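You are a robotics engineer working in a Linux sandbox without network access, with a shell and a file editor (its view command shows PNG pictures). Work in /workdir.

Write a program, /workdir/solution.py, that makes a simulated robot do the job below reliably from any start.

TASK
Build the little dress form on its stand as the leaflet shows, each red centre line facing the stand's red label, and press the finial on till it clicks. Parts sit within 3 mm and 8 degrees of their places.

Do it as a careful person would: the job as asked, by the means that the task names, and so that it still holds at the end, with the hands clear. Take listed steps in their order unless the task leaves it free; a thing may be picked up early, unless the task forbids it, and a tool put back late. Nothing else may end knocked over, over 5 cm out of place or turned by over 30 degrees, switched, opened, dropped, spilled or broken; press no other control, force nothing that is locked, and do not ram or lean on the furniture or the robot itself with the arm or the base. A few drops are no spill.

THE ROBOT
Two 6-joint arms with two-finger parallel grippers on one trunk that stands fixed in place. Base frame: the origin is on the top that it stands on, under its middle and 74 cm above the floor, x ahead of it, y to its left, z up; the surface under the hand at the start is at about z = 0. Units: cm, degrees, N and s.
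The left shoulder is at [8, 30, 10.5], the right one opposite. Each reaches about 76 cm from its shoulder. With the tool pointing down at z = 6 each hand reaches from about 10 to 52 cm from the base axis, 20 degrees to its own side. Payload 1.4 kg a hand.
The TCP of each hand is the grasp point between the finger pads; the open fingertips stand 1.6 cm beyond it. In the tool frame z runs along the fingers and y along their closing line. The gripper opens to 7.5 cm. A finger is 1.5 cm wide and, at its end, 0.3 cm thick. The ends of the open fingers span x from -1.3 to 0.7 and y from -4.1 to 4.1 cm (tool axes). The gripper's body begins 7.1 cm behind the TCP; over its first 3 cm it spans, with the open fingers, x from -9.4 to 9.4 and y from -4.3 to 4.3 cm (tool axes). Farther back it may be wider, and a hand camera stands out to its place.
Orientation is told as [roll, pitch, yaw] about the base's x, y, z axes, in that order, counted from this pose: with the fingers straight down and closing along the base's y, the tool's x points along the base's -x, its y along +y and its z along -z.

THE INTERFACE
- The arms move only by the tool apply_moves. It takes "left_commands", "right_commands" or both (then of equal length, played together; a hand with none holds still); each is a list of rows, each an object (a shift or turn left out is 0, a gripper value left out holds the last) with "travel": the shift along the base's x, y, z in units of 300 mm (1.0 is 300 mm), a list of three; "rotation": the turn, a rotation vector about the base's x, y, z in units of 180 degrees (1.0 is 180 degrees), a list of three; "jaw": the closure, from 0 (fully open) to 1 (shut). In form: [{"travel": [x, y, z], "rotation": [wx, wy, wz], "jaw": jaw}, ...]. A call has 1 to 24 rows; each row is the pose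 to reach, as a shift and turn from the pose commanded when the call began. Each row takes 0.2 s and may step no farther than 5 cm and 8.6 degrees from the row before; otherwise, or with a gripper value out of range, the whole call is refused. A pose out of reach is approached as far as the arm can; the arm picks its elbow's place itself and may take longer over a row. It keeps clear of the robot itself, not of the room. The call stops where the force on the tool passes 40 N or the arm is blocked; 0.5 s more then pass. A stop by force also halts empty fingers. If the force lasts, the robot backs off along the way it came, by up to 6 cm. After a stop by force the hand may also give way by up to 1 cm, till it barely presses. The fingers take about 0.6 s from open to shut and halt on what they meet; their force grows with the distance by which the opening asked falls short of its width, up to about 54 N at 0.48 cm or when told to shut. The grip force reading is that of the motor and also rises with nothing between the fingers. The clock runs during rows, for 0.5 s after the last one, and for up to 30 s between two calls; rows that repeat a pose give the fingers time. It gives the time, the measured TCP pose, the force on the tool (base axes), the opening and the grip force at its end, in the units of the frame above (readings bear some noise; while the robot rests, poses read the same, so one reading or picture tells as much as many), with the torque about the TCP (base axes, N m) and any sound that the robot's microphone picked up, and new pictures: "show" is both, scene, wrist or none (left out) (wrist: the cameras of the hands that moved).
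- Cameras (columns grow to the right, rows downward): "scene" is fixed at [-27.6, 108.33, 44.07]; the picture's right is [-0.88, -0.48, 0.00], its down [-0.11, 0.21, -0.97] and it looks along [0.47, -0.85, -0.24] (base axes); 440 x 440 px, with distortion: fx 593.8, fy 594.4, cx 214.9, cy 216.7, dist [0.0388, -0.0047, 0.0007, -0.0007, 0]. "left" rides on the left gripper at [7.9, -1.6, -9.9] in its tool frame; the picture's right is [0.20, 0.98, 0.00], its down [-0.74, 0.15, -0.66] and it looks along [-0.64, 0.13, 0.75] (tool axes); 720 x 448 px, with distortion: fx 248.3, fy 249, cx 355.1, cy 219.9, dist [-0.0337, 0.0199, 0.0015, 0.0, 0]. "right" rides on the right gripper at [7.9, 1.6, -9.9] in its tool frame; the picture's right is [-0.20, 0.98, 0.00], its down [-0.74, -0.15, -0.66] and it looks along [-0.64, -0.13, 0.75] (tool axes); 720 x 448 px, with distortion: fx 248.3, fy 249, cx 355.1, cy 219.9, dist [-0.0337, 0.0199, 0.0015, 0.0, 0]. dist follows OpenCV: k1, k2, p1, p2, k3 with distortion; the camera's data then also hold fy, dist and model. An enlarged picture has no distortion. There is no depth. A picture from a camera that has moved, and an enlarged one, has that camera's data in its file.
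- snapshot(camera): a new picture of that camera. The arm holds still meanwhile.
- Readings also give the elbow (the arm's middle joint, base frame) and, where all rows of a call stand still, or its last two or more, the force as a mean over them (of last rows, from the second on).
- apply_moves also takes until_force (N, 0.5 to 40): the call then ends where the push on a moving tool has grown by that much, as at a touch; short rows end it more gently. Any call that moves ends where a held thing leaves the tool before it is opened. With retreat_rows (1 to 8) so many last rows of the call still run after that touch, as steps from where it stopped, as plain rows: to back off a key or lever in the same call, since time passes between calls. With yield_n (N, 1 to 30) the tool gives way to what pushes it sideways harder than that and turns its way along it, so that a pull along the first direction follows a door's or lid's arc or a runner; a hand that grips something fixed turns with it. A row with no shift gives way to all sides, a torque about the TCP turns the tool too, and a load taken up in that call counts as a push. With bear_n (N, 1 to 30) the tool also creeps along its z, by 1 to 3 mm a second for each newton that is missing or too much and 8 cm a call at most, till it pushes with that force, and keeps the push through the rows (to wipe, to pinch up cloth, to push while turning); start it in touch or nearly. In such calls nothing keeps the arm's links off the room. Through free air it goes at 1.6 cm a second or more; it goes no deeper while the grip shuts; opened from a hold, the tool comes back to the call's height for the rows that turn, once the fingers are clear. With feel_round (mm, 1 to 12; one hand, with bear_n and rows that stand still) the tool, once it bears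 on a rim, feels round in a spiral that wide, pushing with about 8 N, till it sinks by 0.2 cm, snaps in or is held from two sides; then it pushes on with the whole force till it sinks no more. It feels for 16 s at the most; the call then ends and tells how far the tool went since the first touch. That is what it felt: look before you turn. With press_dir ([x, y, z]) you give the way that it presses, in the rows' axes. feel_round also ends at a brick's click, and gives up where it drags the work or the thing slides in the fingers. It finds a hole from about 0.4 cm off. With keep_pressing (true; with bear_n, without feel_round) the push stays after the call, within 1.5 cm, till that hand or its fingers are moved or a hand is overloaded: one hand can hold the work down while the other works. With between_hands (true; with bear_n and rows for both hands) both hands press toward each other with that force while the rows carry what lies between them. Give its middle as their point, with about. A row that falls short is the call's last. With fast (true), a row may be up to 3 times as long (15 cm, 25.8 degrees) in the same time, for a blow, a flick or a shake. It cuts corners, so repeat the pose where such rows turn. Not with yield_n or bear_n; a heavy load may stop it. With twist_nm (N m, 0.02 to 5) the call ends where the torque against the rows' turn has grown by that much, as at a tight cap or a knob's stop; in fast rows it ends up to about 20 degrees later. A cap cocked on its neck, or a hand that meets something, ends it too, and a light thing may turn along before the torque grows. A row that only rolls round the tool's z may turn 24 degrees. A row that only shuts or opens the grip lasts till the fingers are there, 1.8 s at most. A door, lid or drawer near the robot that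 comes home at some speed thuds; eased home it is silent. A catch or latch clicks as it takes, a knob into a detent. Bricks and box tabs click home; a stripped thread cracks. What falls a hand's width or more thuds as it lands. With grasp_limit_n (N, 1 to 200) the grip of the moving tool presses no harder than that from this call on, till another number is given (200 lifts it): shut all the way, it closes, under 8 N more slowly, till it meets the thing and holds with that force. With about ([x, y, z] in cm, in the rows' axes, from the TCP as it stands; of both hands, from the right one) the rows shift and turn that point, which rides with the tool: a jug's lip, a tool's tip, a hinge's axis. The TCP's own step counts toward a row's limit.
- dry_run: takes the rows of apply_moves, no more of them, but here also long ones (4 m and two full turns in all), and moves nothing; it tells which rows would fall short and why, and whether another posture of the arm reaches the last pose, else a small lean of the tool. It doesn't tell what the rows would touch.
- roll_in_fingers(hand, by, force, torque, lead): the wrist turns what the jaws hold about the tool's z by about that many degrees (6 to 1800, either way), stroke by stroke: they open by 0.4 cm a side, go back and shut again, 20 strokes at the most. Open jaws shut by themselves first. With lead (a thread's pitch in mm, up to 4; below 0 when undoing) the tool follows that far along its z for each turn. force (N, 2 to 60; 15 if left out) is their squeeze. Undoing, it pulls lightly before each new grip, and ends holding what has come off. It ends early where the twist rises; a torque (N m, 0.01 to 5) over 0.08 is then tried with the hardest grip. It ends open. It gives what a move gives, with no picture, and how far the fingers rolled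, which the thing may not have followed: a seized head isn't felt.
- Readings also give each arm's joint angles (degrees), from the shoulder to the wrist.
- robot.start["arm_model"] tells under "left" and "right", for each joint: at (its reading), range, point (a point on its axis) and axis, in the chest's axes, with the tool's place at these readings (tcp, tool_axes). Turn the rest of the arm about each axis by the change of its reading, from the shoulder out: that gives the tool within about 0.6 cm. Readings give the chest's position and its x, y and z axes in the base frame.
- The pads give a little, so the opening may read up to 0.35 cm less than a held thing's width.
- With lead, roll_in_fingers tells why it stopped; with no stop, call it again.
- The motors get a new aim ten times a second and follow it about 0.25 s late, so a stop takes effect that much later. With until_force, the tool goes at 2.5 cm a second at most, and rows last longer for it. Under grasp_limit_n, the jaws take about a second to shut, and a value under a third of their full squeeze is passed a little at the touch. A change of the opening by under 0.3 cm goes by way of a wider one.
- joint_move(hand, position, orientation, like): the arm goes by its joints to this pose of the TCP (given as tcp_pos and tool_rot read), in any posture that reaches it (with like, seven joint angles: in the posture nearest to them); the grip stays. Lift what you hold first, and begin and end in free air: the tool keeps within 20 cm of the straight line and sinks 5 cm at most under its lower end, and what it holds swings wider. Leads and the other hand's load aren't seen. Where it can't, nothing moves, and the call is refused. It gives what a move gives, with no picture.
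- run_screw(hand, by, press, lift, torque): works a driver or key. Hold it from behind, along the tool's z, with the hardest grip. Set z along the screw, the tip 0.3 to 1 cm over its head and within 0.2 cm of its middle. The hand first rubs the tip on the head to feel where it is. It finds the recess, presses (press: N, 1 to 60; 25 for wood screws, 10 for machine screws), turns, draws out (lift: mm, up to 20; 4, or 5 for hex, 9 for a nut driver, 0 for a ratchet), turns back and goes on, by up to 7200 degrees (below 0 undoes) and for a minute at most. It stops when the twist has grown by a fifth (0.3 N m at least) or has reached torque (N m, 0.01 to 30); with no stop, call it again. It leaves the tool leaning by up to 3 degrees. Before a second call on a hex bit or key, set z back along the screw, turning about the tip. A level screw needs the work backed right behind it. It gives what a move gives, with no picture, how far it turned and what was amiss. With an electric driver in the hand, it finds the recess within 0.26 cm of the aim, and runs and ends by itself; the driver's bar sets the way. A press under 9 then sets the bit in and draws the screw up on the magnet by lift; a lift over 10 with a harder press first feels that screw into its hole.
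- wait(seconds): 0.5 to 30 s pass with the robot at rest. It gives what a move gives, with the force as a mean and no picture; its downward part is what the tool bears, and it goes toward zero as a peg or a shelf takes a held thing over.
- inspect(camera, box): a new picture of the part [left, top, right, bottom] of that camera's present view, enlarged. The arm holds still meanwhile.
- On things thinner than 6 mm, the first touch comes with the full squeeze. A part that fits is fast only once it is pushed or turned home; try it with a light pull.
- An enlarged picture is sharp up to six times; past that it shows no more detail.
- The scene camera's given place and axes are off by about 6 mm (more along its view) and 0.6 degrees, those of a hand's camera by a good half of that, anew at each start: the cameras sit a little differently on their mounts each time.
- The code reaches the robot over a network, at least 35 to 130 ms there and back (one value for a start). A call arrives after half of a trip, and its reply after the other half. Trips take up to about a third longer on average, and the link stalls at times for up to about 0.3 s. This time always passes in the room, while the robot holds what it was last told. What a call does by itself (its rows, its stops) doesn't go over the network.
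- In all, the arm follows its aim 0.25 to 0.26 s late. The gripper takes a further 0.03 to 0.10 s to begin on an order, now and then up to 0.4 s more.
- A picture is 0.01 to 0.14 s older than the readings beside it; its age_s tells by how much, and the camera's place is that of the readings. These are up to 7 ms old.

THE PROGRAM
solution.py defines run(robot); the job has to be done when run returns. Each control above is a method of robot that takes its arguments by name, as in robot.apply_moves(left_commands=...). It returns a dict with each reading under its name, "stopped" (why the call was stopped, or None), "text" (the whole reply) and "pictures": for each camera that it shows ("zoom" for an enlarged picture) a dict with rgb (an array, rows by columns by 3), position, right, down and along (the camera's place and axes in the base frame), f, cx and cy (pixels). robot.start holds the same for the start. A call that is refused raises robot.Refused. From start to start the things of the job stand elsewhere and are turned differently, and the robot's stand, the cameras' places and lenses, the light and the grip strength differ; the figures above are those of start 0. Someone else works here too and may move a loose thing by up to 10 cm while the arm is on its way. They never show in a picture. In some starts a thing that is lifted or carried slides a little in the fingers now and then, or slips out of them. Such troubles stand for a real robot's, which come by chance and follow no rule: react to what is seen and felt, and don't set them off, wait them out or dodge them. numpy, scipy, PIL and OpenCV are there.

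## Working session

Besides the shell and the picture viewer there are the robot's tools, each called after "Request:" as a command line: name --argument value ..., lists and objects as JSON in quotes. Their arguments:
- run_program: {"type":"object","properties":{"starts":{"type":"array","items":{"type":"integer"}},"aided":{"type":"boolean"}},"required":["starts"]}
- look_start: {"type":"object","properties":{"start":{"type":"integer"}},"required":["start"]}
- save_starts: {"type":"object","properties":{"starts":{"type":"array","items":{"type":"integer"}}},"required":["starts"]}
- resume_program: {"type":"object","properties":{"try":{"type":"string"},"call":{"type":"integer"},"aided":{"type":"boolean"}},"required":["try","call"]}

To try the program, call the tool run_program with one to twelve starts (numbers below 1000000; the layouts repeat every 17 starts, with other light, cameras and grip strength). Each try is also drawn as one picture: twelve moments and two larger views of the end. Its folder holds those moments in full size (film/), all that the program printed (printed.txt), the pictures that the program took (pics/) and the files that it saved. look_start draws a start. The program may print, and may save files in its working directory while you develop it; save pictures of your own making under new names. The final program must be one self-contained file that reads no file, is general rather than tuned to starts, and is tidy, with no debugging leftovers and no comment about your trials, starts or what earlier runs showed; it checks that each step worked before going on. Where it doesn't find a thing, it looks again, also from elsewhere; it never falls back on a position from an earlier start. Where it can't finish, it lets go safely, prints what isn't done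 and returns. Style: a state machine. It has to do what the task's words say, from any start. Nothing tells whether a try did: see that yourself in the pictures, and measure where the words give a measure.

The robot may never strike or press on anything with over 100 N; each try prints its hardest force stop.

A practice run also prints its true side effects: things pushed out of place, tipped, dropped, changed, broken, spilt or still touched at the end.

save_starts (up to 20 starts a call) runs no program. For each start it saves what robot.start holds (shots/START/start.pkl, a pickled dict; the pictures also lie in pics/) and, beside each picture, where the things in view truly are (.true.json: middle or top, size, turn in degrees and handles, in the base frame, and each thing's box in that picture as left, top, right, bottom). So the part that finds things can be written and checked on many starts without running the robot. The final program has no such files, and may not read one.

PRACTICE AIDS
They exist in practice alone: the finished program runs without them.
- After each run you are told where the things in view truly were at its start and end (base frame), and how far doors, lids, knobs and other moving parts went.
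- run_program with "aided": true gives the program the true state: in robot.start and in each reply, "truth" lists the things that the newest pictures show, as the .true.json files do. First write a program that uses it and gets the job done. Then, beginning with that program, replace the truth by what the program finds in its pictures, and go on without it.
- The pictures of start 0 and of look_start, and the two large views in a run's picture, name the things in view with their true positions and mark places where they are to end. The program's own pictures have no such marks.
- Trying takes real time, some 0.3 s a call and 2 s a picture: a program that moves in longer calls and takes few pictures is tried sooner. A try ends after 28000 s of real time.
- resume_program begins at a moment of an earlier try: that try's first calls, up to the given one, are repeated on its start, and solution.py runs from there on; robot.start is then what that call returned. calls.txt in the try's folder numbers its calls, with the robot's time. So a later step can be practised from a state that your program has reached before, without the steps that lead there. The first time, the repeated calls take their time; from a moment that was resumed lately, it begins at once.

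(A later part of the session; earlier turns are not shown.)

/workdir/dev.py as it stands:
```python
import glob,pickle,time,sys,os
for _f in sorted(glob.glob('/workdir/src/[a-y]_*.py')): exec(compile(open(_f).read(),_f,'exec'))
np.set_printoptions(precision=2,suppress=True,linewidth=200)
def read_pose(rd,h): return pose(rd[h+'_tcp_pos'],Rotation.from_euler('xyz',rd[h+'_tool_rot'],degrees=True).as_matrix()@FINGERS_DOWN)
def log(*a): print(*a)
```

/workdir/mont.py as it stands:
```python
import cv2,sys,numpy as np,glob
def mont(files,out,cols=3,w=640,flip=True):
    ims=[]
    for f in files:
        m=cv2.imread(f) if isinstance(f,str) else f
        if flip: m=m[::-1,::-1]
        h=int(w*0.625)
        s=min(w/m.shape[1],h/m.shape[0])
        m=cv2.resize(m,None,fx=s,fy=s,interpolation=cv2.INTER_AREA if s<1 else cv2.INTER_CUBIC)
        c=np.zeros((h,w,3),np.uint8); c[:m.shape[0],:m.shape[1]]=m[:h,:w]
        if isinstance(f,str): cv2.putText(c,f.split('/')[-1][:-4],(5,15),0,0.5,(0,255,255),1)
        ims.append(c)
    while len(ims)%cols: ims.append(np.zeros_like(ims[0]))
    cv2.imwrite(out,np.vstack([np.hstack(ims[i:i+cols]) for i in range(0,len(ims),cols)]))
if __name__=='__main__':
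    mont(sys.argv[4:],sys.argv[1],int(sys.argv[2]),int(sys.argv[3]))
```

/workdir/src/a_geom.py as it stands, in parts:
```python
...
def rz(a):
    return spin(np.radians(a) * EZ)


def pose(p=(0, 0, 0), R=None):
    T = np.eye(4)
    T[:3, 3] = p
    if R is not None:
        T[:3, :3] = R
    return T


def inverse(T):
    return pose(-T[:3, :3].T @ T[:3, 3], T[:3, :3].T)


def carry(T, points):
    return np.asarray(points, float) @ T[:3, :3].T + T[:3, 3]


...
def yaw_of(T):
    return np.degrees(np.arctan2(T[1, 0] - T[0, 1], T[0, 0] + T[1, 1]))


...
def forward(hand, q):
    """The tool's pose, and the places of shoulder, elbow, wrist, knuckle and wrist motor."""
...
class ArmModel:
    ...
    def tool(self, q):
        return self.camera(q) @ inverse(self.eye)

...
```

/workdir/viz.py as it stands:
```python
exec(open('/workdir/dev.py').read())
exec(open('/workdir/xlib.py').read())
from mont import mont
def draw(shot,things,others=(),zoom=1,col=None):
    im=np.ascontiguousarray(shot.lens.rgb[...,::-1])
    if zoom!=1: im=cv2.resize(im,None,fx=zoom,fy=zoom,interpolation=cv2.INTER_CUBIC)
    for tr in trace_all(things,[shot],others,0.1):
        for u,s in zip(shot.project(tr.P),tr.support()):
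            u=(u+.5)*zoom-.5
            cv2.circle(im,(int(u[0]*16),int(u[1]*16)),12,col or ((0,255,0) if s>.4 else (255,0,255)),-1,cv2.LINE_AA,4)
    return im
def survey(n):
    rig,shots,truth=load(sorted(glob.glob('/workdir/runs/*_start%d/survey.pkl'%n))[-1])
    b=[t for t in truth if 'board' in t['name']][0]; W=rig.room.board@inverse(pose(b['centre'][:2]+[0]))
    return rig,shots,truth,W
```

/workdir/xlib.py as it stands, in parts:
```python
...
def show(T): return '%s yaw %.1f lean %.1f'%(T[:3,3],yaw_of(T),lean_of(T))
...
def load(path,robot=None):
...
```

```bash
cd /workdir && head -150 runs/017_start20/printed.txt | cut -c1-200; cat off1.txt | cut -c1-150
```

```text
== SURVEY None call 0 clock 0.0 real 0 cpu 1
      find stand False [0.6  0.32 0.18]
   found stand stand [30.67  8.62  0.66] yaw -88.2 lean 0.3 TRUE d[0.03 0.02 0.03] yaw -90 tilt 0 (own yaw -90)
      find holder False [0.69 0.69 0.16]
   found holder holder [44.26 22.04  0.64] yaw 1.8 lean 0.6
      find hip False [0.66 0.19 0.66]
   found hip hip [ 49.33 -17.6    0.6 ] yaw 124.1 lean 0.9 TRUE d[ 0.17  0.03 -0.01] yaw 121 tilt 0 (own yaw 122)
      find bust False [0.6  0.46 0.1 ]
   found bust bust [39.29 36.64  0.58] yaw -86.9 lean 0.9 TRUE d[ 0.04  0.01 -0.01] yaw -89 tilt 0 (own yaw -89)
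      find waist False [0.61 0.1  0.11]
   found waist waist [30.48 27.1   0.6 ] yaw -127.3 lean 0.1 TRUE d[-0.    0.02 -0.01] yaw -129 tilt 0 (own yaw -129)
      find cage False [0.48 0.24 0.2 ]
      find pole False [0.58 0.58 0.28 0.58]
   found pole pole [44.29 22.08  0.58] yaw 2.8 lean 0.7 TRUE d[ 0.02  0.   -0.02] yaw -90 tilt 0 (own yaw 1)
      find arm False [0.73 0.69 0.58]
   found first arm arm [34.29 17.8   0.62] yaw -63.5 lean 0.6 TRUE d[-0.02  0.01  0.02] yaw -65 tilt 0 (own yaw -65)
      find arm False [0.69 0.46 0.46]
   found second arm arm [ 27.53 -29.14  -0.01] yaw 25.0 lean 0.1 TRUE d[-0.01  0.03 -0.01] yaw 24 tilt 0 (own yaw 23)
      find neck False [0.73 0.69 0.11]
   found neck neck [47.75 12.85  0.6 ] yaw 15.2 lean 0.3 TRUE d[0.03 0.   0.04] yaw 19 tilt 0 (own yaw 13)
      find finial False [0.84 0.05 0.01]
   found finial finial [38.55 -7.42  0.64] yaw 7.3 lean 0.2 TRUE d[0.   0.03 0.05] yaw 45 tilt 0 (own yaw 6)
      find plate False [0.77 0.34 0.51]
   found plate plate [40.49 -1.27  0.6 ] yaw 0.7 lean 0.7 TRUE d[ 0.03  0.02 -0.  ] yaw -103 tilt 0 (own yaw -1)
      find cage True [0.48 0.24 0.2  0.38 0.38 0.28 0.23 0.23 0.19]
   found cage cage [16.76 39.34  0.66] yaw 55.4 lean 0.6 TRUE d[-0.    0.04  0.06] yaw 54 tilt 0 (own yaw 54)
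== CHOOSE None call 40 clock 72.3 real 122 cpu 27
   plan second arm -inf left grip yaw 0 tilt 10 w 2.7 stage [20.96 -1.71  0.6 ] yaw 40.0 lean 0.0
== FETCH second arm call 40 clock 72.3 real 122 cpu 27
      round stand 0.86
      round pole 0.72
      round second arm 0.99
      refit 0.91 #47 arm [34.33 17.78  0.57] yaw -63.1 lean 0.3 TRUE d[ 0.02 -0.03 -0.03] yaw -65 tilt 0 (own yaw -65)
   at [ 0.   -0.    0.05] [ 0.  -0.2  0.7]
   gap 2.5 2.7011543194931753
== SET_DOWN second arm call 52 clock 118.0 real 167 cpu 28
      round finial 0.89
      round plate 0.78
      refit 0.92 #57 arm [21.01 -1.5   6.81] yaw 40.3 lean 1.1 TRUE d[0.07 0.11 0.01] yaw 38 tilt 1 (own yaw 39)
   slid 0.17 0.9
   down [ 0.01 -0.06 -0.03] [-0.2  0.5  2.9]
      refit 0.91 #64 arm [20.94 -1.7   0.57] yaw 39.9 lean 0.1 TRUE d[ 0.02  0.1  -0.03] yaw 38 tilt 0 (own yaw 38)
== CHOOSE second arm call 64 clock 135.4 real 193 cpu 29
   plan plate -inf right grip yaw 30 tilt 10 w 3.0 stage [ 21.43 -16.7    0.6 ] yaw 0.0 lean 0.0
== FETCH plate call 64 clock 135.4 real 194 cpu 29
      round hip 0.88
      round pole 0.77
      round finial 0.99
      round plate 0.00
== SEARCH plate call 70 clock 151.0 real 208 cpu 30
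      find plate False [0.68 0.39 0.59]
   found plate plate [32.94 -6.26  0.62] yaw 7.2 lean 0.3 TRUE d[ 0.03 -0.02  0.02] yaw -104 tilt 0 (own yaw 5)
== CHOOSE plate call 81 clock 168.0 real 227 cpu 31
   plan pole 4 left grip yaw 0 tilt 10 w 0.9 FINAL [30.67  8.62  2.05] yaw -88.2 lean 0.3
== FETCH pole call 81 clock 168.0 real 227 cpu 32
      round bust 0.95
      round pole 0.84
      round neck 0.92
      refit 0.88 #87 pole [44.26 22.1   0.61] yaw 1.7 lean 0.4 TRUE d[0.01 0.04 0.01] yaw -90 tilt 0 (own yaw -0)
   at [ 0.03 -0.01  0.03] [-0.3 -0.8  0.5]
   gap 0.91 0.946
== PRESENT pole call 96 clock 192.4 real 253 cpu 32
      round stand 0.88
      round second arm 0.92
      round neck 0.98
      refit 0.75 #106 pole [30.9   8.77  6.55] yaw -89.4 lean 0.4 TRUE d[0.04 0.08 0.05] yaw -180 tilt 0 (own yaw -91)
   measure [0.28 4.53 0.71] base 0.77 [ 0.8  0.  -0.7]
   slid 0.04 0.9
== LINE_UP pole call 106 clock 207.2 real 278 cpu 33
   settle [-0.02 -0.01  2.68] [ 1.1 -1.8  0.8]
      refit 0.79 #112 pole [30.57  8.56  4.65] yaw -88.7 lean 0.5 TRUE d[0.01 0.13 0.05] yaw -179 tilt 1 (own yaw -90)
   measure [0.13 2.64 0.47] base 0.82 [ 1.  -0.9  0.4]
   slid 0.05 0.5
== ENTER pole call 113 clock 213.0 real 288 cpu 34
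   push 2.21 [0.04 0.07 2.35] [-0.1 -0.1 -0.5]
      refit 0.78 #117 pole [30.74  8.69  4.37] yaw -88.7 lean 0.3 TRUE d[ 0.08  0.07 -0.03] yaw -179 tilt 0 (own yaw -91)
   measure [0.07 2.37 0.43] base 0.80 [ 1.5 -0.4 -0.2]
   slid 0.07 0.5
== SEAT pole call 117 clock 215.6 real 293 cpu 34
   push 0.85 [0.01 0.06 0.87] [ 1.1 -0.3 -0.8]
   push 0.05 [0.01 0.03 0.29] [ 0.1  0.4 -0.9]
   push -0.15 [-0.03  0.03 -0.02] [ 0.1 -0.7  2.3]
      refit 0.80 #123 pole [30.71  8.65  1.98] yaw -88.4 lean 0.5 TRUE d[ 0.05  0.08 -0.02] yaw -179 tilt 1 (own yaw -90)
   measure [ 0.07 -0.01  0.37] base 0.81 [0.5 0.2 1.5]
   slid 0.04 0.3
== RELEASE pole call 123 clock 223.7 real 310 cpu 34
   eased [ 0.03  0.11 -0.02] [-0.1  0.2  1.4]
== CHECK pole call 127 clock 229.5 real 315 cpu 34
      refit 0.83 #129 pole [30.66  8.61  1.98] yaw -88.2 lean 0.3 TRUE d[ 0.01  0.03 -0.02] yaw -179 tilt 0 (own yaw -90)
   check pole [0.01 0.   0.47] pole [30.66  8.61  1.98] yaw -88.2 lean 0.3 TRUE d[ 0.01  0.03 -0.02] yaw -179 tilt 0 (own yaw -90)
== CHOOSE pole call 129 clock 229.5 real 317 cpu 34
   plan second arm -inf right grip yaw 0 tilt 10 w 2.7 stage [ 31.58 -21.38   0.6 ] yaw 20.0 lean 0.0
== FETCH second arm call 129 clock 229.5 real 318 cpu 35
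      round pole 0.63
      round second arm 0.98
      round finial 0.95
      round plate 0.87
      refit 0.90 #135 arm [20.98 -1.72  0.55] yaw 39.8 lean 0.1 TRUE d[ 0.06  0.07 -0.05] yaw 38 tilt 0 (own yaw 38)
   at [ 0.01  0.03 -0.04] [ 1.   0.8 -0.4]
   gap 2.48 2.7011543194931753
== SET_DOWN second arm call 142 clock 250.8 real 337 cpu 35
      round first arm 0.96
      round finial 0.90
      round plate 0.81
      refit 0.94 #146 arm [ 31.39 -21.52   6.69] yaw 19.6 lean 0.6 TRUE d[ 0.09  0.11 -0.01] yaw 18 tilt 1 (own yaw 18)
   slid 0.14 0.9
   down [-0.    0.01 -0.  ] [-1.1 -0.6  0.1]
      refit 0.91 #153 arm [ 31.61 -21.4    0.55] yaw 19.5 lean 0.2 TRUE d[ 0.11  0.08 -0.05] yaw 18 tilt 0 (own yaw 18)
== CHOOSE second arm call 153 clock 264.8 real 355 cpu 36
   plan cage 4 None
TROUBLE there is no way to take the cage
== RECOVER second arm call 153 clock 264.8 real 355 cpu 36
== CHOOSE second arm call 154 clock 266.5 real 356 cpu 36
   plan cage 4 None
TROUBLE there is no way to take the cage
== RECOVER second arm call 154 clock 266.5 real 357 cpu 36
== CHOOSE second arm call 155 clock 267.8 real 358 cpu 36
   plan cage 4 None
TROUBLE there is no way to take the cage
== RECOVER second arm call 155 clock 267.8 real 358 cpu 37
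== CHOOSE second arm call 156 clock 269.1 real 359 cpu 37
   plan cage 4 None
TROUBLE there is no way to take the cage
== RECOVER second arm call 156 clock 269.1 real 359 cpu 37
== CHOOSE second arm call 157 clock 270.4 real 360 cpu 37
   plan cage 4 None
TROUBLE there is no way to take the cage
== RECOVER second arm call 157 clock 270.4 real 360 cpu 37
== CHOOSE second arm call 158 clock 271.7 real 361 cpu 37
   plan cage 4 None
TROUBLE there is no way to take the cage
== RECOVER second arm call 158 clock 271.7 real 362 cpu 37
== CHOOSE second arm call 159 clock 273.1 real 362 cpu 37
   plan cage 4 None
TROUBLE there is no way to take the cage
== RECOVER second arm call 159 clock 273.1 real 363 cpu 37
== CHOOSE second arm call 160 clock 274.5 real 364 cpu 37
   plan cage 4 None
TROUBLE there is no way to take the cage
== RECOVER second arm call 160 clock 274.5 real 364 cpu 38
== CHOOSE second arm call 161 clock 275.8 real 365 cpu 38
== WITHDRAW second arm call 161 clock 275.8 real 365 cpu 38
Not done: cage, hip, waist, bust, first arm, second arm, neck, plate, finial not in place (there is no way to take the cage).
--- layout 0
   pole 4 left grip yaw 90 tilt 20 w 0.9 FINAL [31.6  -2.    1.99] yaw 180.0 lean 0.0 0.9
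   cage 4 left grip yaw 0 tilt 20 w 5.4 FINAL [31.6  -2.    6.59] yaw -90.0 lean 0.0 2.6
   hip 4 right grip yaw 180 tilt 30 w 1.2 FINAL [31.6  -2.    9.57] yaw -90.0 lean 0.0 7.1
   waist 4 right grip yaw 90 tilt 40 w 2.4 FINAL [31.6 -2.  15.2] yaw -90.0 lean 0.0 9.4
   bust 4 left grip yaw 0 tilt 50 w 0.9 FINAL [31.6  -2.   18.42] yaw -90.0 lean 0.0 11.1
   first arm 4 right grip yaw 155 tilt 35 w 2.4 FINAL [31.6  -8.37 17.79] yaw -90.0 lean 0.0 13.2
   second arm 4 left grip yaw 0 tilt 0 w 2.7 stage [41.6 28.   0.6] yaw 100.0 lean 0.0 15.2
   second arm 99 left grip yaw 180 tilt 45 w 2.7 FINAL [31.6   4.37 17.79] yaw 90.0 lean 0.0 16.2
   neck 4 right grip yaw 135 tilt 40 w 2.7 FINAL [31.6  -2.   25.67] yaw -90.0 lean 0.0 18.6
   plate 4 left grip yaw -165 tilt 45 w 3.0 FINAL [31.6  -2.   28.08] yaw 120.0 lean 0.0 21.0
   finial 4 right grip yaw 135 tilt 45 w 2.3 FINAL [31.6  -2.   28.88] yaw -90.0 lean 0.0 24.0
The form is built and the finial has clicked.
   legs 12 clock 379 calls 262 cpu 26
--- layout 1
   bust -inf left grip yaw 90 tilt 60 w 1.3 stage [46.6 48.   0.6] yaw -60.0 lean 0.0 26.5
   neck -inf left grip yaw -30 tilt 10 w 2.6 stage [26.6 43.   0.6] yaw 0.0 lean 0.0 27.3
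   pole 4 left grip yaw 90 tilt 10 w 0.9 FINAL [31.6  18.    1.99] yaw -90.0 lean 0.0 27.8
   cage 4 left grip yaw 0 tilt 10 w 5.4 FINAL [31.6  18.    6.59] yaw 90.0 lean 0.0 28.5
   hip 4 left grip yaw 90 tilt 50 w 2.4 FINAL [31.6  18.    9.57] yaw -90.0 lean 0.0 30.7
   waist 4 left grip yaw 90 tilt 30 w 2.4 FINAL [31.6 18.  15.2] yaw -90.0 lean 0.0 32.0
   bust 4 left grip yaw 90 tilt 45 w 1.3 FINAL [31.6  18.   18.42] yaw -90.0 lean 0.0 33.0
   first arm 4 right grip yaw 180 tilt 5 w 2.7 stage [36.6 -7.   0.6] yaw -140.0 lean 0.0 34.2
   first arm 99 right grip yaw 180 tilt 50 w 2.7 FINAL [31.6  11.63 17.79] yaw -90.0 lean 0.0 35.1
   second arm 4 left grip yaw -155 tilt 50 w 2.4 FINAL [31.6  24.37 17.79] yaw 90.0 lean 0.0 36.5
   neck 4 left grip yaw 60 tilt 40 w 2.7 FINAL [31.6  18.   25.67] yaw -90.0 lean 0.0 38.5
   plate 4 left grip yaw -105 tilt 45 w 3.0 FINAL [31.6  18.   28.08] yaw 75.0 lean 0.0 40.1
   finial 4 left grip yaw 105 tilt 50 w 2.2 FINAL [31.6  18.   28.88] yaw -135.0 lean 0.0 42.2
The form is built and the finial has clicked.
   legs 14 clock 450 calls 309 cpu 17
--- layout 2
   finial -inf left grip yaw 90 tilt 0 w 2.3 stage [31.6 28.   0.6] yaw 160.0 lean 0.0 44.0
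   pole 4 left grip yaw 90 tilt 15 w 0.9 FINAL [31.6   8.    1.99] yaw -90.0 lean 0.0 44.4
   cage 4 left grip yaw 0 tilt 20 w 5.4 FINAL [31.6   8.    6.59] yaw -90.0 lean 0.0 45.0
   hip 4 right grip yaw 180 tilt 35 w 1.2 FINAL [31.6   8.    9.57] yaw -90.0 lean 0.0 47.3
   waist 4 left grip yaw 90 tilt 35 w 2.4 FINAL [31.6  8.  15.2] yaw -90.0 lean 0.0 48.6
   bust 4 left grip yaw 0 tilt 15 w 0.9 stage [41.6 33.   0.6] yaw -60.0 lean 0.0 49.4
   bust 99 left grip yaw 90 tilt 50 w 1.3 FINAL [31.6   8.   18.42] yaw -90.0 lean 0.0 49.8
   first arm 4 right grip yaw 180 tilt 40 w 2.7 FINAL [31.6   1.63 17.79] yaw -90.0 lean 0.0 50.8
   second arm 4 left grip yaw 0 tilt 20 w 2.7 stage [41.6 38.   0.6] yaw 100.0 lean 0.0 52.9
   second arm 99 left grip yaw -167 tilt 45 w 2.6 FINAL [31.6  14.37 17.79] yaw 90.0 lean 0.0 53.8
   neck 4 left grip yaw 45 tilt 40 w 2.6 FINAL [31.6   8.   25.67] yaw -90.0 lean 0.0 55.4
   plate 4 left grip yaw 0 tilt 45 w 3.0 FINAL [31.6   8.   28.08] yaw -45.0 lean 0.0 57.2
   finial 4 left grip yaw -165 tilt 45 w 2.2 FINAL [31.6   8.   28.88] yaw 120.0 lean 0.0 59.4
The form is built and the finial has clicked.
   legs 14 clock 442 calls 294 cpu 19
--- layout 4
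   pole 4 left grip yaw 90 tilt 15 w 0.9 FINAL [31.6   8.    1.99] yaw -90.0 lean 0.0 63.1
   cage 4 left grip yaw 180 tilt 20 w 5.4 FINAL [31.6   8.    6.59] yaw 90.0 lean 0.0 63.8
   hip 4 right grip yaw -90 tilt 10 w 2.4 stage [ 36.6 -17.    0.6] yaw -160.0 lean 0.0 64.9
   hip 99 right grip yaw 180 tilt 35 w 1.2 FINAL [31.6   8.    9.57] yaw -90.0 lean 0.0 65.4
   waist 4 right grip yaw -90 tilt 15 w 2.4 stage [ 41.6 -17.    0.6] yaw -160.0 lean 0.0 66.7
   waist 99 right grip yaw 180 tilt 40 w 1.2 FINAL [31.6  8.  15.2] yaw -90.0 lean 0.0 67.8
   bust 4 left grip yaw -90 tilt 15 w 1.3 stage [36.6 33.   0.6] yaw 20.0 lean 0.0 69.2
   bust 99 left grip yaw 0 tilt 60 w 0.9 FINAL [31.6   8.   18.42] yaw -90.0 lean 0.0 69.7
   first arm 4 right grip yaw 180 tilt 40 w 2.7 FINAL [31.6   1.63 17.79] yaw -90.0 lean 0.0 72.0
   second arm 4 left grip yaw -167 tilt 45 w 2.6 FINAL [31.6  14.37 17.79] yaw 90.0 lean 0.0 74.0
   neck 4 right grip yaw 150 tilt 45 w 2.6 FINAL [31.6   8.   25.67] yaw -90.0 lean 0.0 75.8
   plate 4 left grip yaw 45 tilt 45 w 3.0 FINAL [31.6   8.   28.08] yaw -90.0 lean 0.0 77.3
   finial 4 right grip yaw 0 tilt 50 w 2.3 FINAL [31.6   8.   28.88] yaw 60.0 lean 0.0 80.2
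The form is built and the finial has clicked.
   legs 14 clock 427 calls 295 cpu 21
--- layout 5
   neck -inf left grip yaw 30 tilt 25 w 2.7 stage [31.6 18.   0.6] yaw -60.0 lean 0.0 83.9
   plate -inf right grip yaw 0 tilt 20 w 3.0 stage [ 46.6 -32.    0.6] yaw 0.0 lean 0.0 84.3
   finial -inf right grip yaw -90 tilt 10 w 2.3 stage [ 31.6 -42.    0.6] yaw 80.0 lean 0.0 85.1
   pole 4 left grip yaw 90 tilt 30 w 0.9 FINAL [ 31.6  -12.     1.99] yaw 180.0 lean 0.0 85.6
   cage 4 left grip yaw 180 tilt 35 w 5.4 FINAL [ 31.6  -12.     6.59] yaw 90.0 lean 0.0 88.9
   hip 4 left grip yaw 0 tilt 50 w 1.1 FINAL [ 31.6  -12.     9.57] yaw -90.0 lean 0.0 90.9
   waist 4 right grip yaw 180 tilt 50 w 1.2 FINAL [ 31.6 -12.   15.2] yaw -90.0 lean 0.0 92.5
   bust 4 left grip yaw 90 tilt 40 w 1.3 stage [36.6  8.   0.6] yaw -100.0 lean 0.0 95.7
   bust 99 right grip yaw 90 tilt 50 w 1.3 FINAL [ 31.6  -12.    18.42] yaw -90.0 lean 0.0 96.5
   first arm 4 right grip yaw -105 tilt 55 w 3.0 stage [26.6  8.   0.6] yaw 180.0 lean 0.0 97.9
   first arm 99 right grip yaw 167 tilt 55 w 2.6 FINAL [ 31.6  -18.37  17.79] yaw -90.0 lean 0.0 101.4
   second arm 4 left grip yaw 0 tilt 5 w 2.7 stage [21.6 13.   0.6] yaw 60.0 lean 0.0 105.3
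   second arm 99 left grip yaw 180 tilt 40 w 2.7 FINAL [31.6  -5.63 17.79] yaw 90.0 lean 0.0 106.2
   neck 4 right grip yaw 120 tilt 40 w 2.7 FINAL [ 31.6  -12.    25.67] yaw -90.0 lean 0.0 107.8
   plate 4 right grip yaw 0 tilt 45 w 3.0 FINAL [ 31.6  -12.    28.08] yaw 30.0 lean 0.0 108.9
   finial 4 right grip yaw -105 tilt 45 w 2.2 FINAL [ 31.6  -12.    28.88] yaw 135.0 lean 0.0 111.7
The form is built and the finial has clicked.
   legs 17 clock 502 calls 341 cpu 30
--- layout 6
   first arm -inf left grip yaw 180 tilt 15 w 2.7 stage [21.6 18.   0.6] yaw -140.0 lean 0.0 113.3
   first arm -inf left grip yaw 180 tilt 5 w 2.7 stage [21.6 18.   0.6] yaw -120.0 lean 0.0 113.7
   first arm -inf left grip yaw 0 tilt 10 w 2.7 stage [46.6 13.   0.6] yaw -20.0 lean 0.0 114.0
   neck -inf left grip yaw 30 tilt 20 w 2.7 stage [ 21.6 -12.    0.6] yaw -100.0 lean 0.0 114.8
   pole 4 left grip yaw 90 tilt 15 w 0.9 FINAL [31.6   8.    1.99] yaw -90.0 lean 0.0 115.2
   cage 4 left grip yaw 180 tilt 20 w 5.4 FINAL [31.6   8.    6.59] yaw 90.0 lean 0.0 115.8
   hip 4 right grip yaw 180 tilt 35 w 1.2 FINAL [31.6   8.    9.57] yaw -90.0 lean 0.0 118.2
   waist 4 left grip yaw 90 tilt 35 w 2.4 FINAL [31.6  8.  15.2] yaw -90.0 lean 0.0 119.5
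   bust 4 left grip yaw 90 tilt 50 w 1.3 FINAL [31.6   8.   18.42] yaw -90.0 lean 0.0 120.3
   first arm 4 left grip yaw 0 tilt 10 w 2.7 stage [21.6 18.   0.6] yaw -120.0 lean 0.0 121.6
   first arm 99 right grip yaw 180 tilt 40 w 2.7 FINAL [31.6   1.63 17.79] yaw -90.0 lean 0.0 123.2
   second arm 4 left grip yaw -167 tilt 45 w 2.6 FINAL [31.6  14.37 17.79] yaw 90.0 lean 0.0 126.6
   neck 4 left grip yaw 45 tilt 40 w 2.6 FINAL [31.6   8.   25.67] yaw -90.0 lean 0.0 128.1
   plate 4 right grip yaw -60 tilt 15 w 3.0 stage [ 26.6 -17.    0.6] yaw 0.0 lean 0.0 130.2
   plate 99 left grip yaw -60 tilt 45 w 3.0 FINAL [31.6   8.   28.08] yaw 15.0 lean 0.0 131.0
   finial 4 left grip yaw 120 tilt 45 w 2.2 FINAL [31.6   8.   28.88] yaw -165.0 lean 0.0 138.4
The form is built and the finial has clicked.
   legs 17 clock 508 calls 340 cpu 27
--- layout 7
   invented second arm
   neck -inf left grip yaw 45 tilt 15 w 2.6 stage [41.6 33.   0.6] yaw -40.0 lean 0.0 140.8
   finial -inf right grip yaw -105 tilt 10 w 2.2 stage [ 21.6 -17.    0.6] yaw 140.0 lean 0.0 141.6
   pole 4 left grip yaw 90 tilt 15 w 0.9 FINAL [31.6   3.    1.99] yaw 180.0 lean 0.0 142.1
   cage 4 left grip yaw 180 tilt 5 w 5.4 stage [31.6 28.   0.6] yaw 180.0 lean 0.0 143.6
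   cage 99 left grip yaw 180 tilt 20 w 5.4 FINAL [31.6   3.    6.59] yaw 90.0 lean 0.0 144.5
   hip 4 right grip yaw 180 tilt 30 w 1.2 FINAL [31.6   3.    9.57] yaw -90.0 lean 0.0 148.9
   waist 4 left grip yaw 90 tilt 10 w 2.4 stage [31.6 33.   0.6] yaw 0.0 lean 0.0 150.7
   waist 99 left grip yaw 0 tilt 35 w 1.1 FINAL [31.6  3.  15.2] yaw -90.0 lean 0.0 151.4
   bust 4 left grip yaw 90 tilt 55 w 1.3 FINAL [31.6   3.   18.42] yaw -90.0 lean 0.0 152.6
   first arm 4 None 154.7
   TROUBLE there is no way to take the first arm
   first arm 4 None 155.2
   TROUBLE there is no way to take the first arm
   first arm 4 None 155.6
   TROUBLE there is no way to take the first arm
   first arm 4 None 156.0
   TROUBLE there is no way to take the first arm
   first arm 4 None 156.5
   TROUBLE there is no way to take the first arm
   first arm 4 None 156.9
   TROUBLE there is no way to take the first arm
   first arm 4 None 157.3
   TROUBLE there is no way to take the first arm
   first arm 4 None 157.7
   TROUBLE there is no way to take the first arm
Not done: first arm, second arm, neck, plate, finial not in place (there is no way to take the first arm).
   legs 18 clock 275 calls 193 cpu 18
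--- layout 8
   neck -inf left grip yaw -45 tilt 20 w 2.7 stage [46.6 33.   0.6] yaw -40.0 lean 0.0 158.6
   pole 4 left grip yaw 90 tilt 15 w 0.9 FINAL [31.6   3.    1.99] yaw 180.0 lean 0.0 159.2
   cage 4 right grip yaw 0 tilt 20 w 5.4 FINAL [31.6   3.    6.59] yaw 90.0 lean 0.0 160.6
   hip 4 right grip yaw 90 tilt 40 w 2.4 FINAL [31.6   3.    9.57] yaw -90.0 lean 0.0 166.1
   waist 4 left grip yaw -90 tilt 10 w 2.4 stage [26.6 33.   0.6] yaw 40.0 lean 0.0 168.3
   waist 99 left grip yaw 0 tilt 35 w 1.1 FINAL [31.6  3.  15.2] yaw -90.0 lean 0.0 169.3
   bust 4 right grip yaw 180 tilt 50 w 0.9 FINAL [31.6   3.   18.42] yaw -90.0 lean 0.0 171.0
   first arm 4 right grip yaw 155 tilt 40 w 2.4 FINAL [31.6  -3.37 17.79] yaw -90.0 lean 0.0 172.6
   second arm 4 left grip yaw 0 tilt 0 w 2.7 stage [31.6 33.   0.6] yaw 120.0 lean 0.0 174.3
   second arm 99 left grip yaw 180 tilt 50 w 2.7 FINAL [31.6   9.37 17.79] yaw 90.0 lean 0.0 175.8
   neck 4 left grip yaw 45 tilt 40 w 2.6 FINAL [31.6   3.   25.67] yaw -90.0 lean 0.0 178.1
   plate 4 left grip yaw -135 tilt 45 w 3.0 FINAL [31.6   3.   28.08] yaw 90.0 lean 0.0 180.2
   finial 4 right grip yaw -75 tilt 50 w 2.2 FINAL [31.6   3.   28.88] yaw 120.0 lean 0.0 183.1
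The form is built and the finial has clicked.
   legs 14 clock 418 calls 291 cpu 28
--- layout 9
   second arm -inf right grip yaw 155 tilt 45 w 2.4 stage [ 36.6 -32.    0.6] yaw -80.0 lean 0.0 185.9
   TROUBLE the left arm finds no way out
   second arm -inf right grip yaw 155 tilt 45 w 2.4 stage [ 36.6 -32.    0.6] yaw -80.0 lean 0.0 192.9
   TROUBLE the left arm finds no way out
   second arm -inf right grip yaw 155 tilt 45 w 2.4 stage [ 36.6 -32.    0.6] yaw -80.0 lean 0.0 199.8
   TROUBLE the left arm finds no way out
   second arm -inf right grip yaw 155 tilt 45 w 2.4 stage [ 36.6 -32.    0.6] yaw -80.0 lean 0.0 206.6
   TROUBLE the left arm finds no way out
   second arm -inf right grip yaw 155 tilt 45 w 2.4 stage [ 36.6 -32.    0.6] yaw -80.0 lean 0.0 213.4
   TROUBLE the left arm finds no way out
   second arm -inf right grip yaw 155 tilt 45 w 2.4 stage [ 36.6 -32.    0.6] yaw -80.0 lean 0.0 220.1
   TROUBLE the left arm finds no way out
   second arm -inf right grip yaw 155 tilt 45 w 2.4 stage [ 36.6 -32.    0.6] yaw -80.0 lean 0.0 226.7
   TROUBLE the left arm finds no way out
   second arm -inf right grip yaw 155 tilt 45 w 2.4 stage [ 36.6 -32.    0.6] yaw -80.0 lean 0.0 233.4
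   TROUBLE the left arm finds no way out
   second arm -inf right grip yaw 155 tilt 45 w 2.4 stage [ 36.6 -32.    0.6] yaw -80.0 lean 0.0 240.0
   TROUBLE the left arm finds no way out
   second arm -inf right grip yaw 155 tilt 45 w 2.4 stage [ 36.6 -32.    0.6] yaw -80.0 lean 0.0 246.6
   TROUBLE the left arm finds no way out
   second arm -inf right grip yaw 155 tilt 45 w 2.4 stage [ 36.6 -32.    0.6] yaw -80.0 lean 0.0 253.0
   TROUBLE the left arm finds no way out
   second arm -inf right grip yaw 155 tilt 45 w 2.4 stage [ 36.6 -32.    0.6] yaw -80.0 lean 0.0 259.8
   TROUBLE the left arm finds no way out
   second arm -inf right grip yaw 155 tilt 45 w 2.4 stage [ 36.6 -32.    0.6] yaw -80.0 lean 0.0 266.5
   TROUBLE the left arm finds no way out
   second arm -inf right grip yaw 155 tilt 45 w 2.4 stage [ 36.6 -32.    0.6] yaw -80.0 lean 0.0 273.5
   TROUBLE the left arm finds no way out
   second arm -inf right grip yaw 155 tilt 45 w 2.4 stage [ 36.6 -32.    0.6] yaw -80.0 lean 0.0 280.4
   TROUBLE the left arm finds no way out
   TROUBLE the left arm finds no way out
Not done: pole, cage, hip, waist, bust, first arm, second arm, neck, plate, finial not in place (the left arm finds no way out).
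   legs 16 clock 27 calls 33 cpu 108
--- layout 10
   plate -inf right grip yaw -105 tilt 15 w 3.0 stage [ 46.6 -32.    0.6] yaw 0.0 lean 0.0 293.7
   finial -inf right grip yaw 90 tilt 5 w 2.3 stage [ 31.6 -32.    0.6] yaw -80.0 lean 0.0 295.0
   pole 4 left grip yaw 90 tilt 20 w 0.9 FINAL [31.6  -2.    1.99] yaw 180.0 lean 0.0 295.6
   cage 4 left grip yaw 0 tilt 20 w 5.4 FINAL [31.6  -2.    6.59] yaw -90.0 lean 0.0 296.8
   hip 4 left grip yaw 90 tilt 35 w 2.4 FINAL [31.6  -2.    9.57] yaw -90.0 lean 0.0 305.7
   waist 4 left grip yaw 0 tilt 35 w 1.1 FINAL [31.6 -2.  15.2] yaw -90.0 lean 0.0 308.3
   bust 4 left grip yaw 90 tilt 60 w 1.3 FINAL [31.6  -2.   18.42] yaw -90.0 lean 0.0 309.8
   first arm 4 right grip yaw 180 tilt 5 w 2.7 stage [ 41.6 -22.    0.6] yaw -160.0 lean 0.0 312.9
   first arm 99 right grip yaw 180 tilt 50 w 2.7 FINAL [31.6  -8.37 17.79] yaw -90.0 lean 0.0 313.8
   second arm 4 left grip yaw -120 tilt 55 w 2.8 stage [46.6 23.   0.6] yaw 120.0 lean 0.0 315.6
   second arm 99 left grip yaw 180 tilt 45 w 2.7 FINAL [31.6   4.37 17.79] yaw 90.0 lean 0.0 317.1
   neck 4 left grip yaw 15 tilt 45 w 2.7 FINAL [31.6  -2.   25.67] yaw -90.0 lean 0.0 319.3
   plate 4 right grip yaw -15 tilt 45 w 3.0 FINAL [31.6  -2.   28.08] yaw 60.0 lean 0.0 322.7
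   finial 4 right grip yaw 75 tilt 45 w 2.2 FINAL [31.6  -2.   28.88] yaw -30.0 lean 0.0 325.9
The form is built and the finial has clicked.
   legs 15 clock 448 calls 308 cpu 36
--- layout 11
   second arm -inf left grip yaw 0 tilt 10 w 2.7 stage [21.6 28.   0.6] yaw 60.0 lean 0.0 330.0
   finial -inf left grip yaw -105 tilt 15 w 2.2 stage [21.6 -7.   0.6] yaw 40.0 lean 0.0 330.9
   pole 4 left grip yaw 90 tilt 15 w 0.9 FINAL [31.6   8.    1.99] yaw -90.0 lean 0.0 331.6
   cage 4 left grip yaw 0 tilt 20 w 5.4 FINAL [31.6   8.    6.59] yaw -90.0 lean 0.0 332.4
   hip 4 right grip yaw -90 tilt 15 w 2.4 stage [ 21.6 -17.    0.6] yaw -160.0 lean 0.0 335.7
   hip 99 left grip yaw 90 tilt 25 w 2.4 FINAL [31.6   8.    9.57] yaw -90.0 lean 0.0 336.5
   waist 4 left grip yaw 0 tilt 30 w 1.1 FINAL [31.6  8.  15.2] yaw -90.0 lean 0.0 337.6
   bust 4 left grip yaw 0 tilt 60 w 0.9 FINAL [31.6   8.   18.42] yaw -90.0 lean 0.0 343.5
   first arm 4 left grip yaw 180 tilt 45 w 2.7 stage [ 26.6 -17.    0.6] yaw 140.0 lean 0.0 347.2
   first arm 99 right grip yaw 180 tilt 40 w 2.7 FINAL [31.6   1.63 17.79] yaw -90.0 lean 0.0 350.0
   second arm 4 left grip yaw 0 tilt 5 w 2.7 stage [36.6 38.   0.6] yaw 120.0 lean 0.0 356.8
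   second arm 99 left grip yaw -167 tilt 45 w 2.6 FINAL [31.6  14.37 17.79] yaw 90.0 lean 0.0 357.8
   neck 4 left grip yaw 45 tilt 40 w 2.6 FINAL [31.6   8.   25.67] yaw -90.0 lean 0.0 360.1
   plate 4 left grip yaw 30 tilt 45 w 3.0 FINAL [31.6   8.   28.08] yaw -75.0 lean 0.0 363.1
   finial 4 left grip yaw -105 tilt 45 w 2.2 FINAL [31.6   8.   28.88] yaw 60.0 lean 0.0 366.7
The form is built and the finial has clicked.
   legs 16 clock 492 calls 326 cpu 40
--- layout 12
   neck -inf right grip yaw 120 tilt 10 w 2.7 stage [ 31.6 -32.    0.6] yaw -120.0 lean 0.0 370.8
   pole 4 left grip yaw 90 tilt 30 w 0.9 FINAL [ 31.6  -12.     1.99] yaw 180.0 lean 0.0 371.5
```

```bash
cd /workdir && tail -n +235 off1.txt | cut -c1-120 | grep -v "FINAL\|stage" ; cat > t26.py <<'EOF'
exec(open('viz.py').read())
def rigs():
    for n in (18,22):
        rig,shots,truth,W=survey(n); yield n,rig,W
    job=load('runs/017_start20/state_0040_CHOOSE.pkl'); yield 20,job.rig,job.room.board@inverse(pose([35.6,8,0]))
for n,rig,W in rigs():
    A=[];B=[]
    print(n,show(W))
    for h,a in rig.arms.items():
        X=np.array([(inverse(W)@a.model.tool(s[0]))[:3,3] for s in a.model.sightings]); Y=np.array([forward(h,s[0])[0][:3,3] for s in a.model.sightings])
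        print('  ',h,'true-read mean',(X-Y).mean(0),'sd',(X-Y).std(0),'foot',carry(inverse(W),a.model.foot+a.model.errors[10:13])-a.model.foot,a.model.errors[[0,15]]-[0,yaw_of(W)])
        A+=list(X);B+=list(Y)
    A=np.array(A)[:,:2];B=np.array(B)[:,:2]; a0,b0=A-A.mean(0),B-B.mean(0)
    th=np.degrees(np.arctan2((a0[:,0]*b0[:,1]-a0[:,1]*b0[:,0]).sum(),(a0*b0).sum())); T=pose([*(B.mean(0)-rz(th)[:2,:2]@A.mean(0)),0],rz(th)); print('   by tcp',show(T),carry(T,[[30,0,0],[15,35,0],[15,-35,0]])-[[30,0,0],[15,35,0],[15,-35,0]])
    print('   by feet',carry(W,[[30,0,0],[15,35,0],[15,-35,0]])-[[30,0,0],[15,35,0],[15,-35,0]])
EOF
python3 t26.py
```

```text
Not done: cage, hip, waist, bust, first arm, second arm, neck, plate, finial not in place (there is no way for the left 
   legs 71 clock 1012 calls 984 cpu 87
--- layout 13
18 [-0.32 -0.5   0.  ] yaw 2.1 lean 0.0
   left true-read mean [ 0.22  0.34 -0.4 ] sd [0.24 0.75 0.32] foot [ 1.41  0.28 -0.68] [-0.92 -1.11]
   right true-read mean [-0.38  0.7   0.29] sd [0.25 0.43 0.15] foot [-0.74  0.28 -0.15] [ 1.24 -0.9 ]
   by tcp [ 0.14 -0.76  0.  ] yaw 0.6 lean 0.0 [[ 0.14 -0.45  0.  ]
 [-0.22 -0.61  0.  ]
 [ 0.5  -0.6   0.  ]]
   by feet [[-0.34  0.57  0.  ]
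 [-1.58  0.01  0.  ]
 [ 0.93  0.06  0.  ]]
22 [0.04 0.05 0.  ] yaw -1.1 lean 0.0
   left true-read mean [-0.51 -0.41  0.29] sd [0.44 0.21 0.15] foot [-0.62  0.2  -0.23] [-0.77 -0.1 ]
   right true-read mean [-0.03  0.03 -0.01] sd [0.13 0.16 0.21] foot [ 0.54 -0.06 -0.55] [ 0.16 -0.49]
   by tcp [0.32 0.35 0.  ] yaw -0.3 lean 0.0 [[0.32 0.16 0.  ]
 [0.53 0.25 0.  ]
 [0.11 0.26 0.  ]]
   by feet [[ 0.03 -0.53  0.  ]
 [ 0.71 -0.25  0.  ]
 [-0.64 -0.23  0.  ]]Traceback (most recent call last):
  File "/workdir/t26.py", line 6, in <module>
    for n,rig,W in rigs():
                   ~~~~^^
  File "/workdir/t26.py", line 5, in rigs
    job=load('runs/017_start20/state_0040_CHOOSE.pkl'); yield 20,job.rig,job.room.board@inverse(pose([35.6,8,0]))
  File "<string>", line 53, in load
  File "<string>", line 52, in persistent_load
KeyError: 2
```

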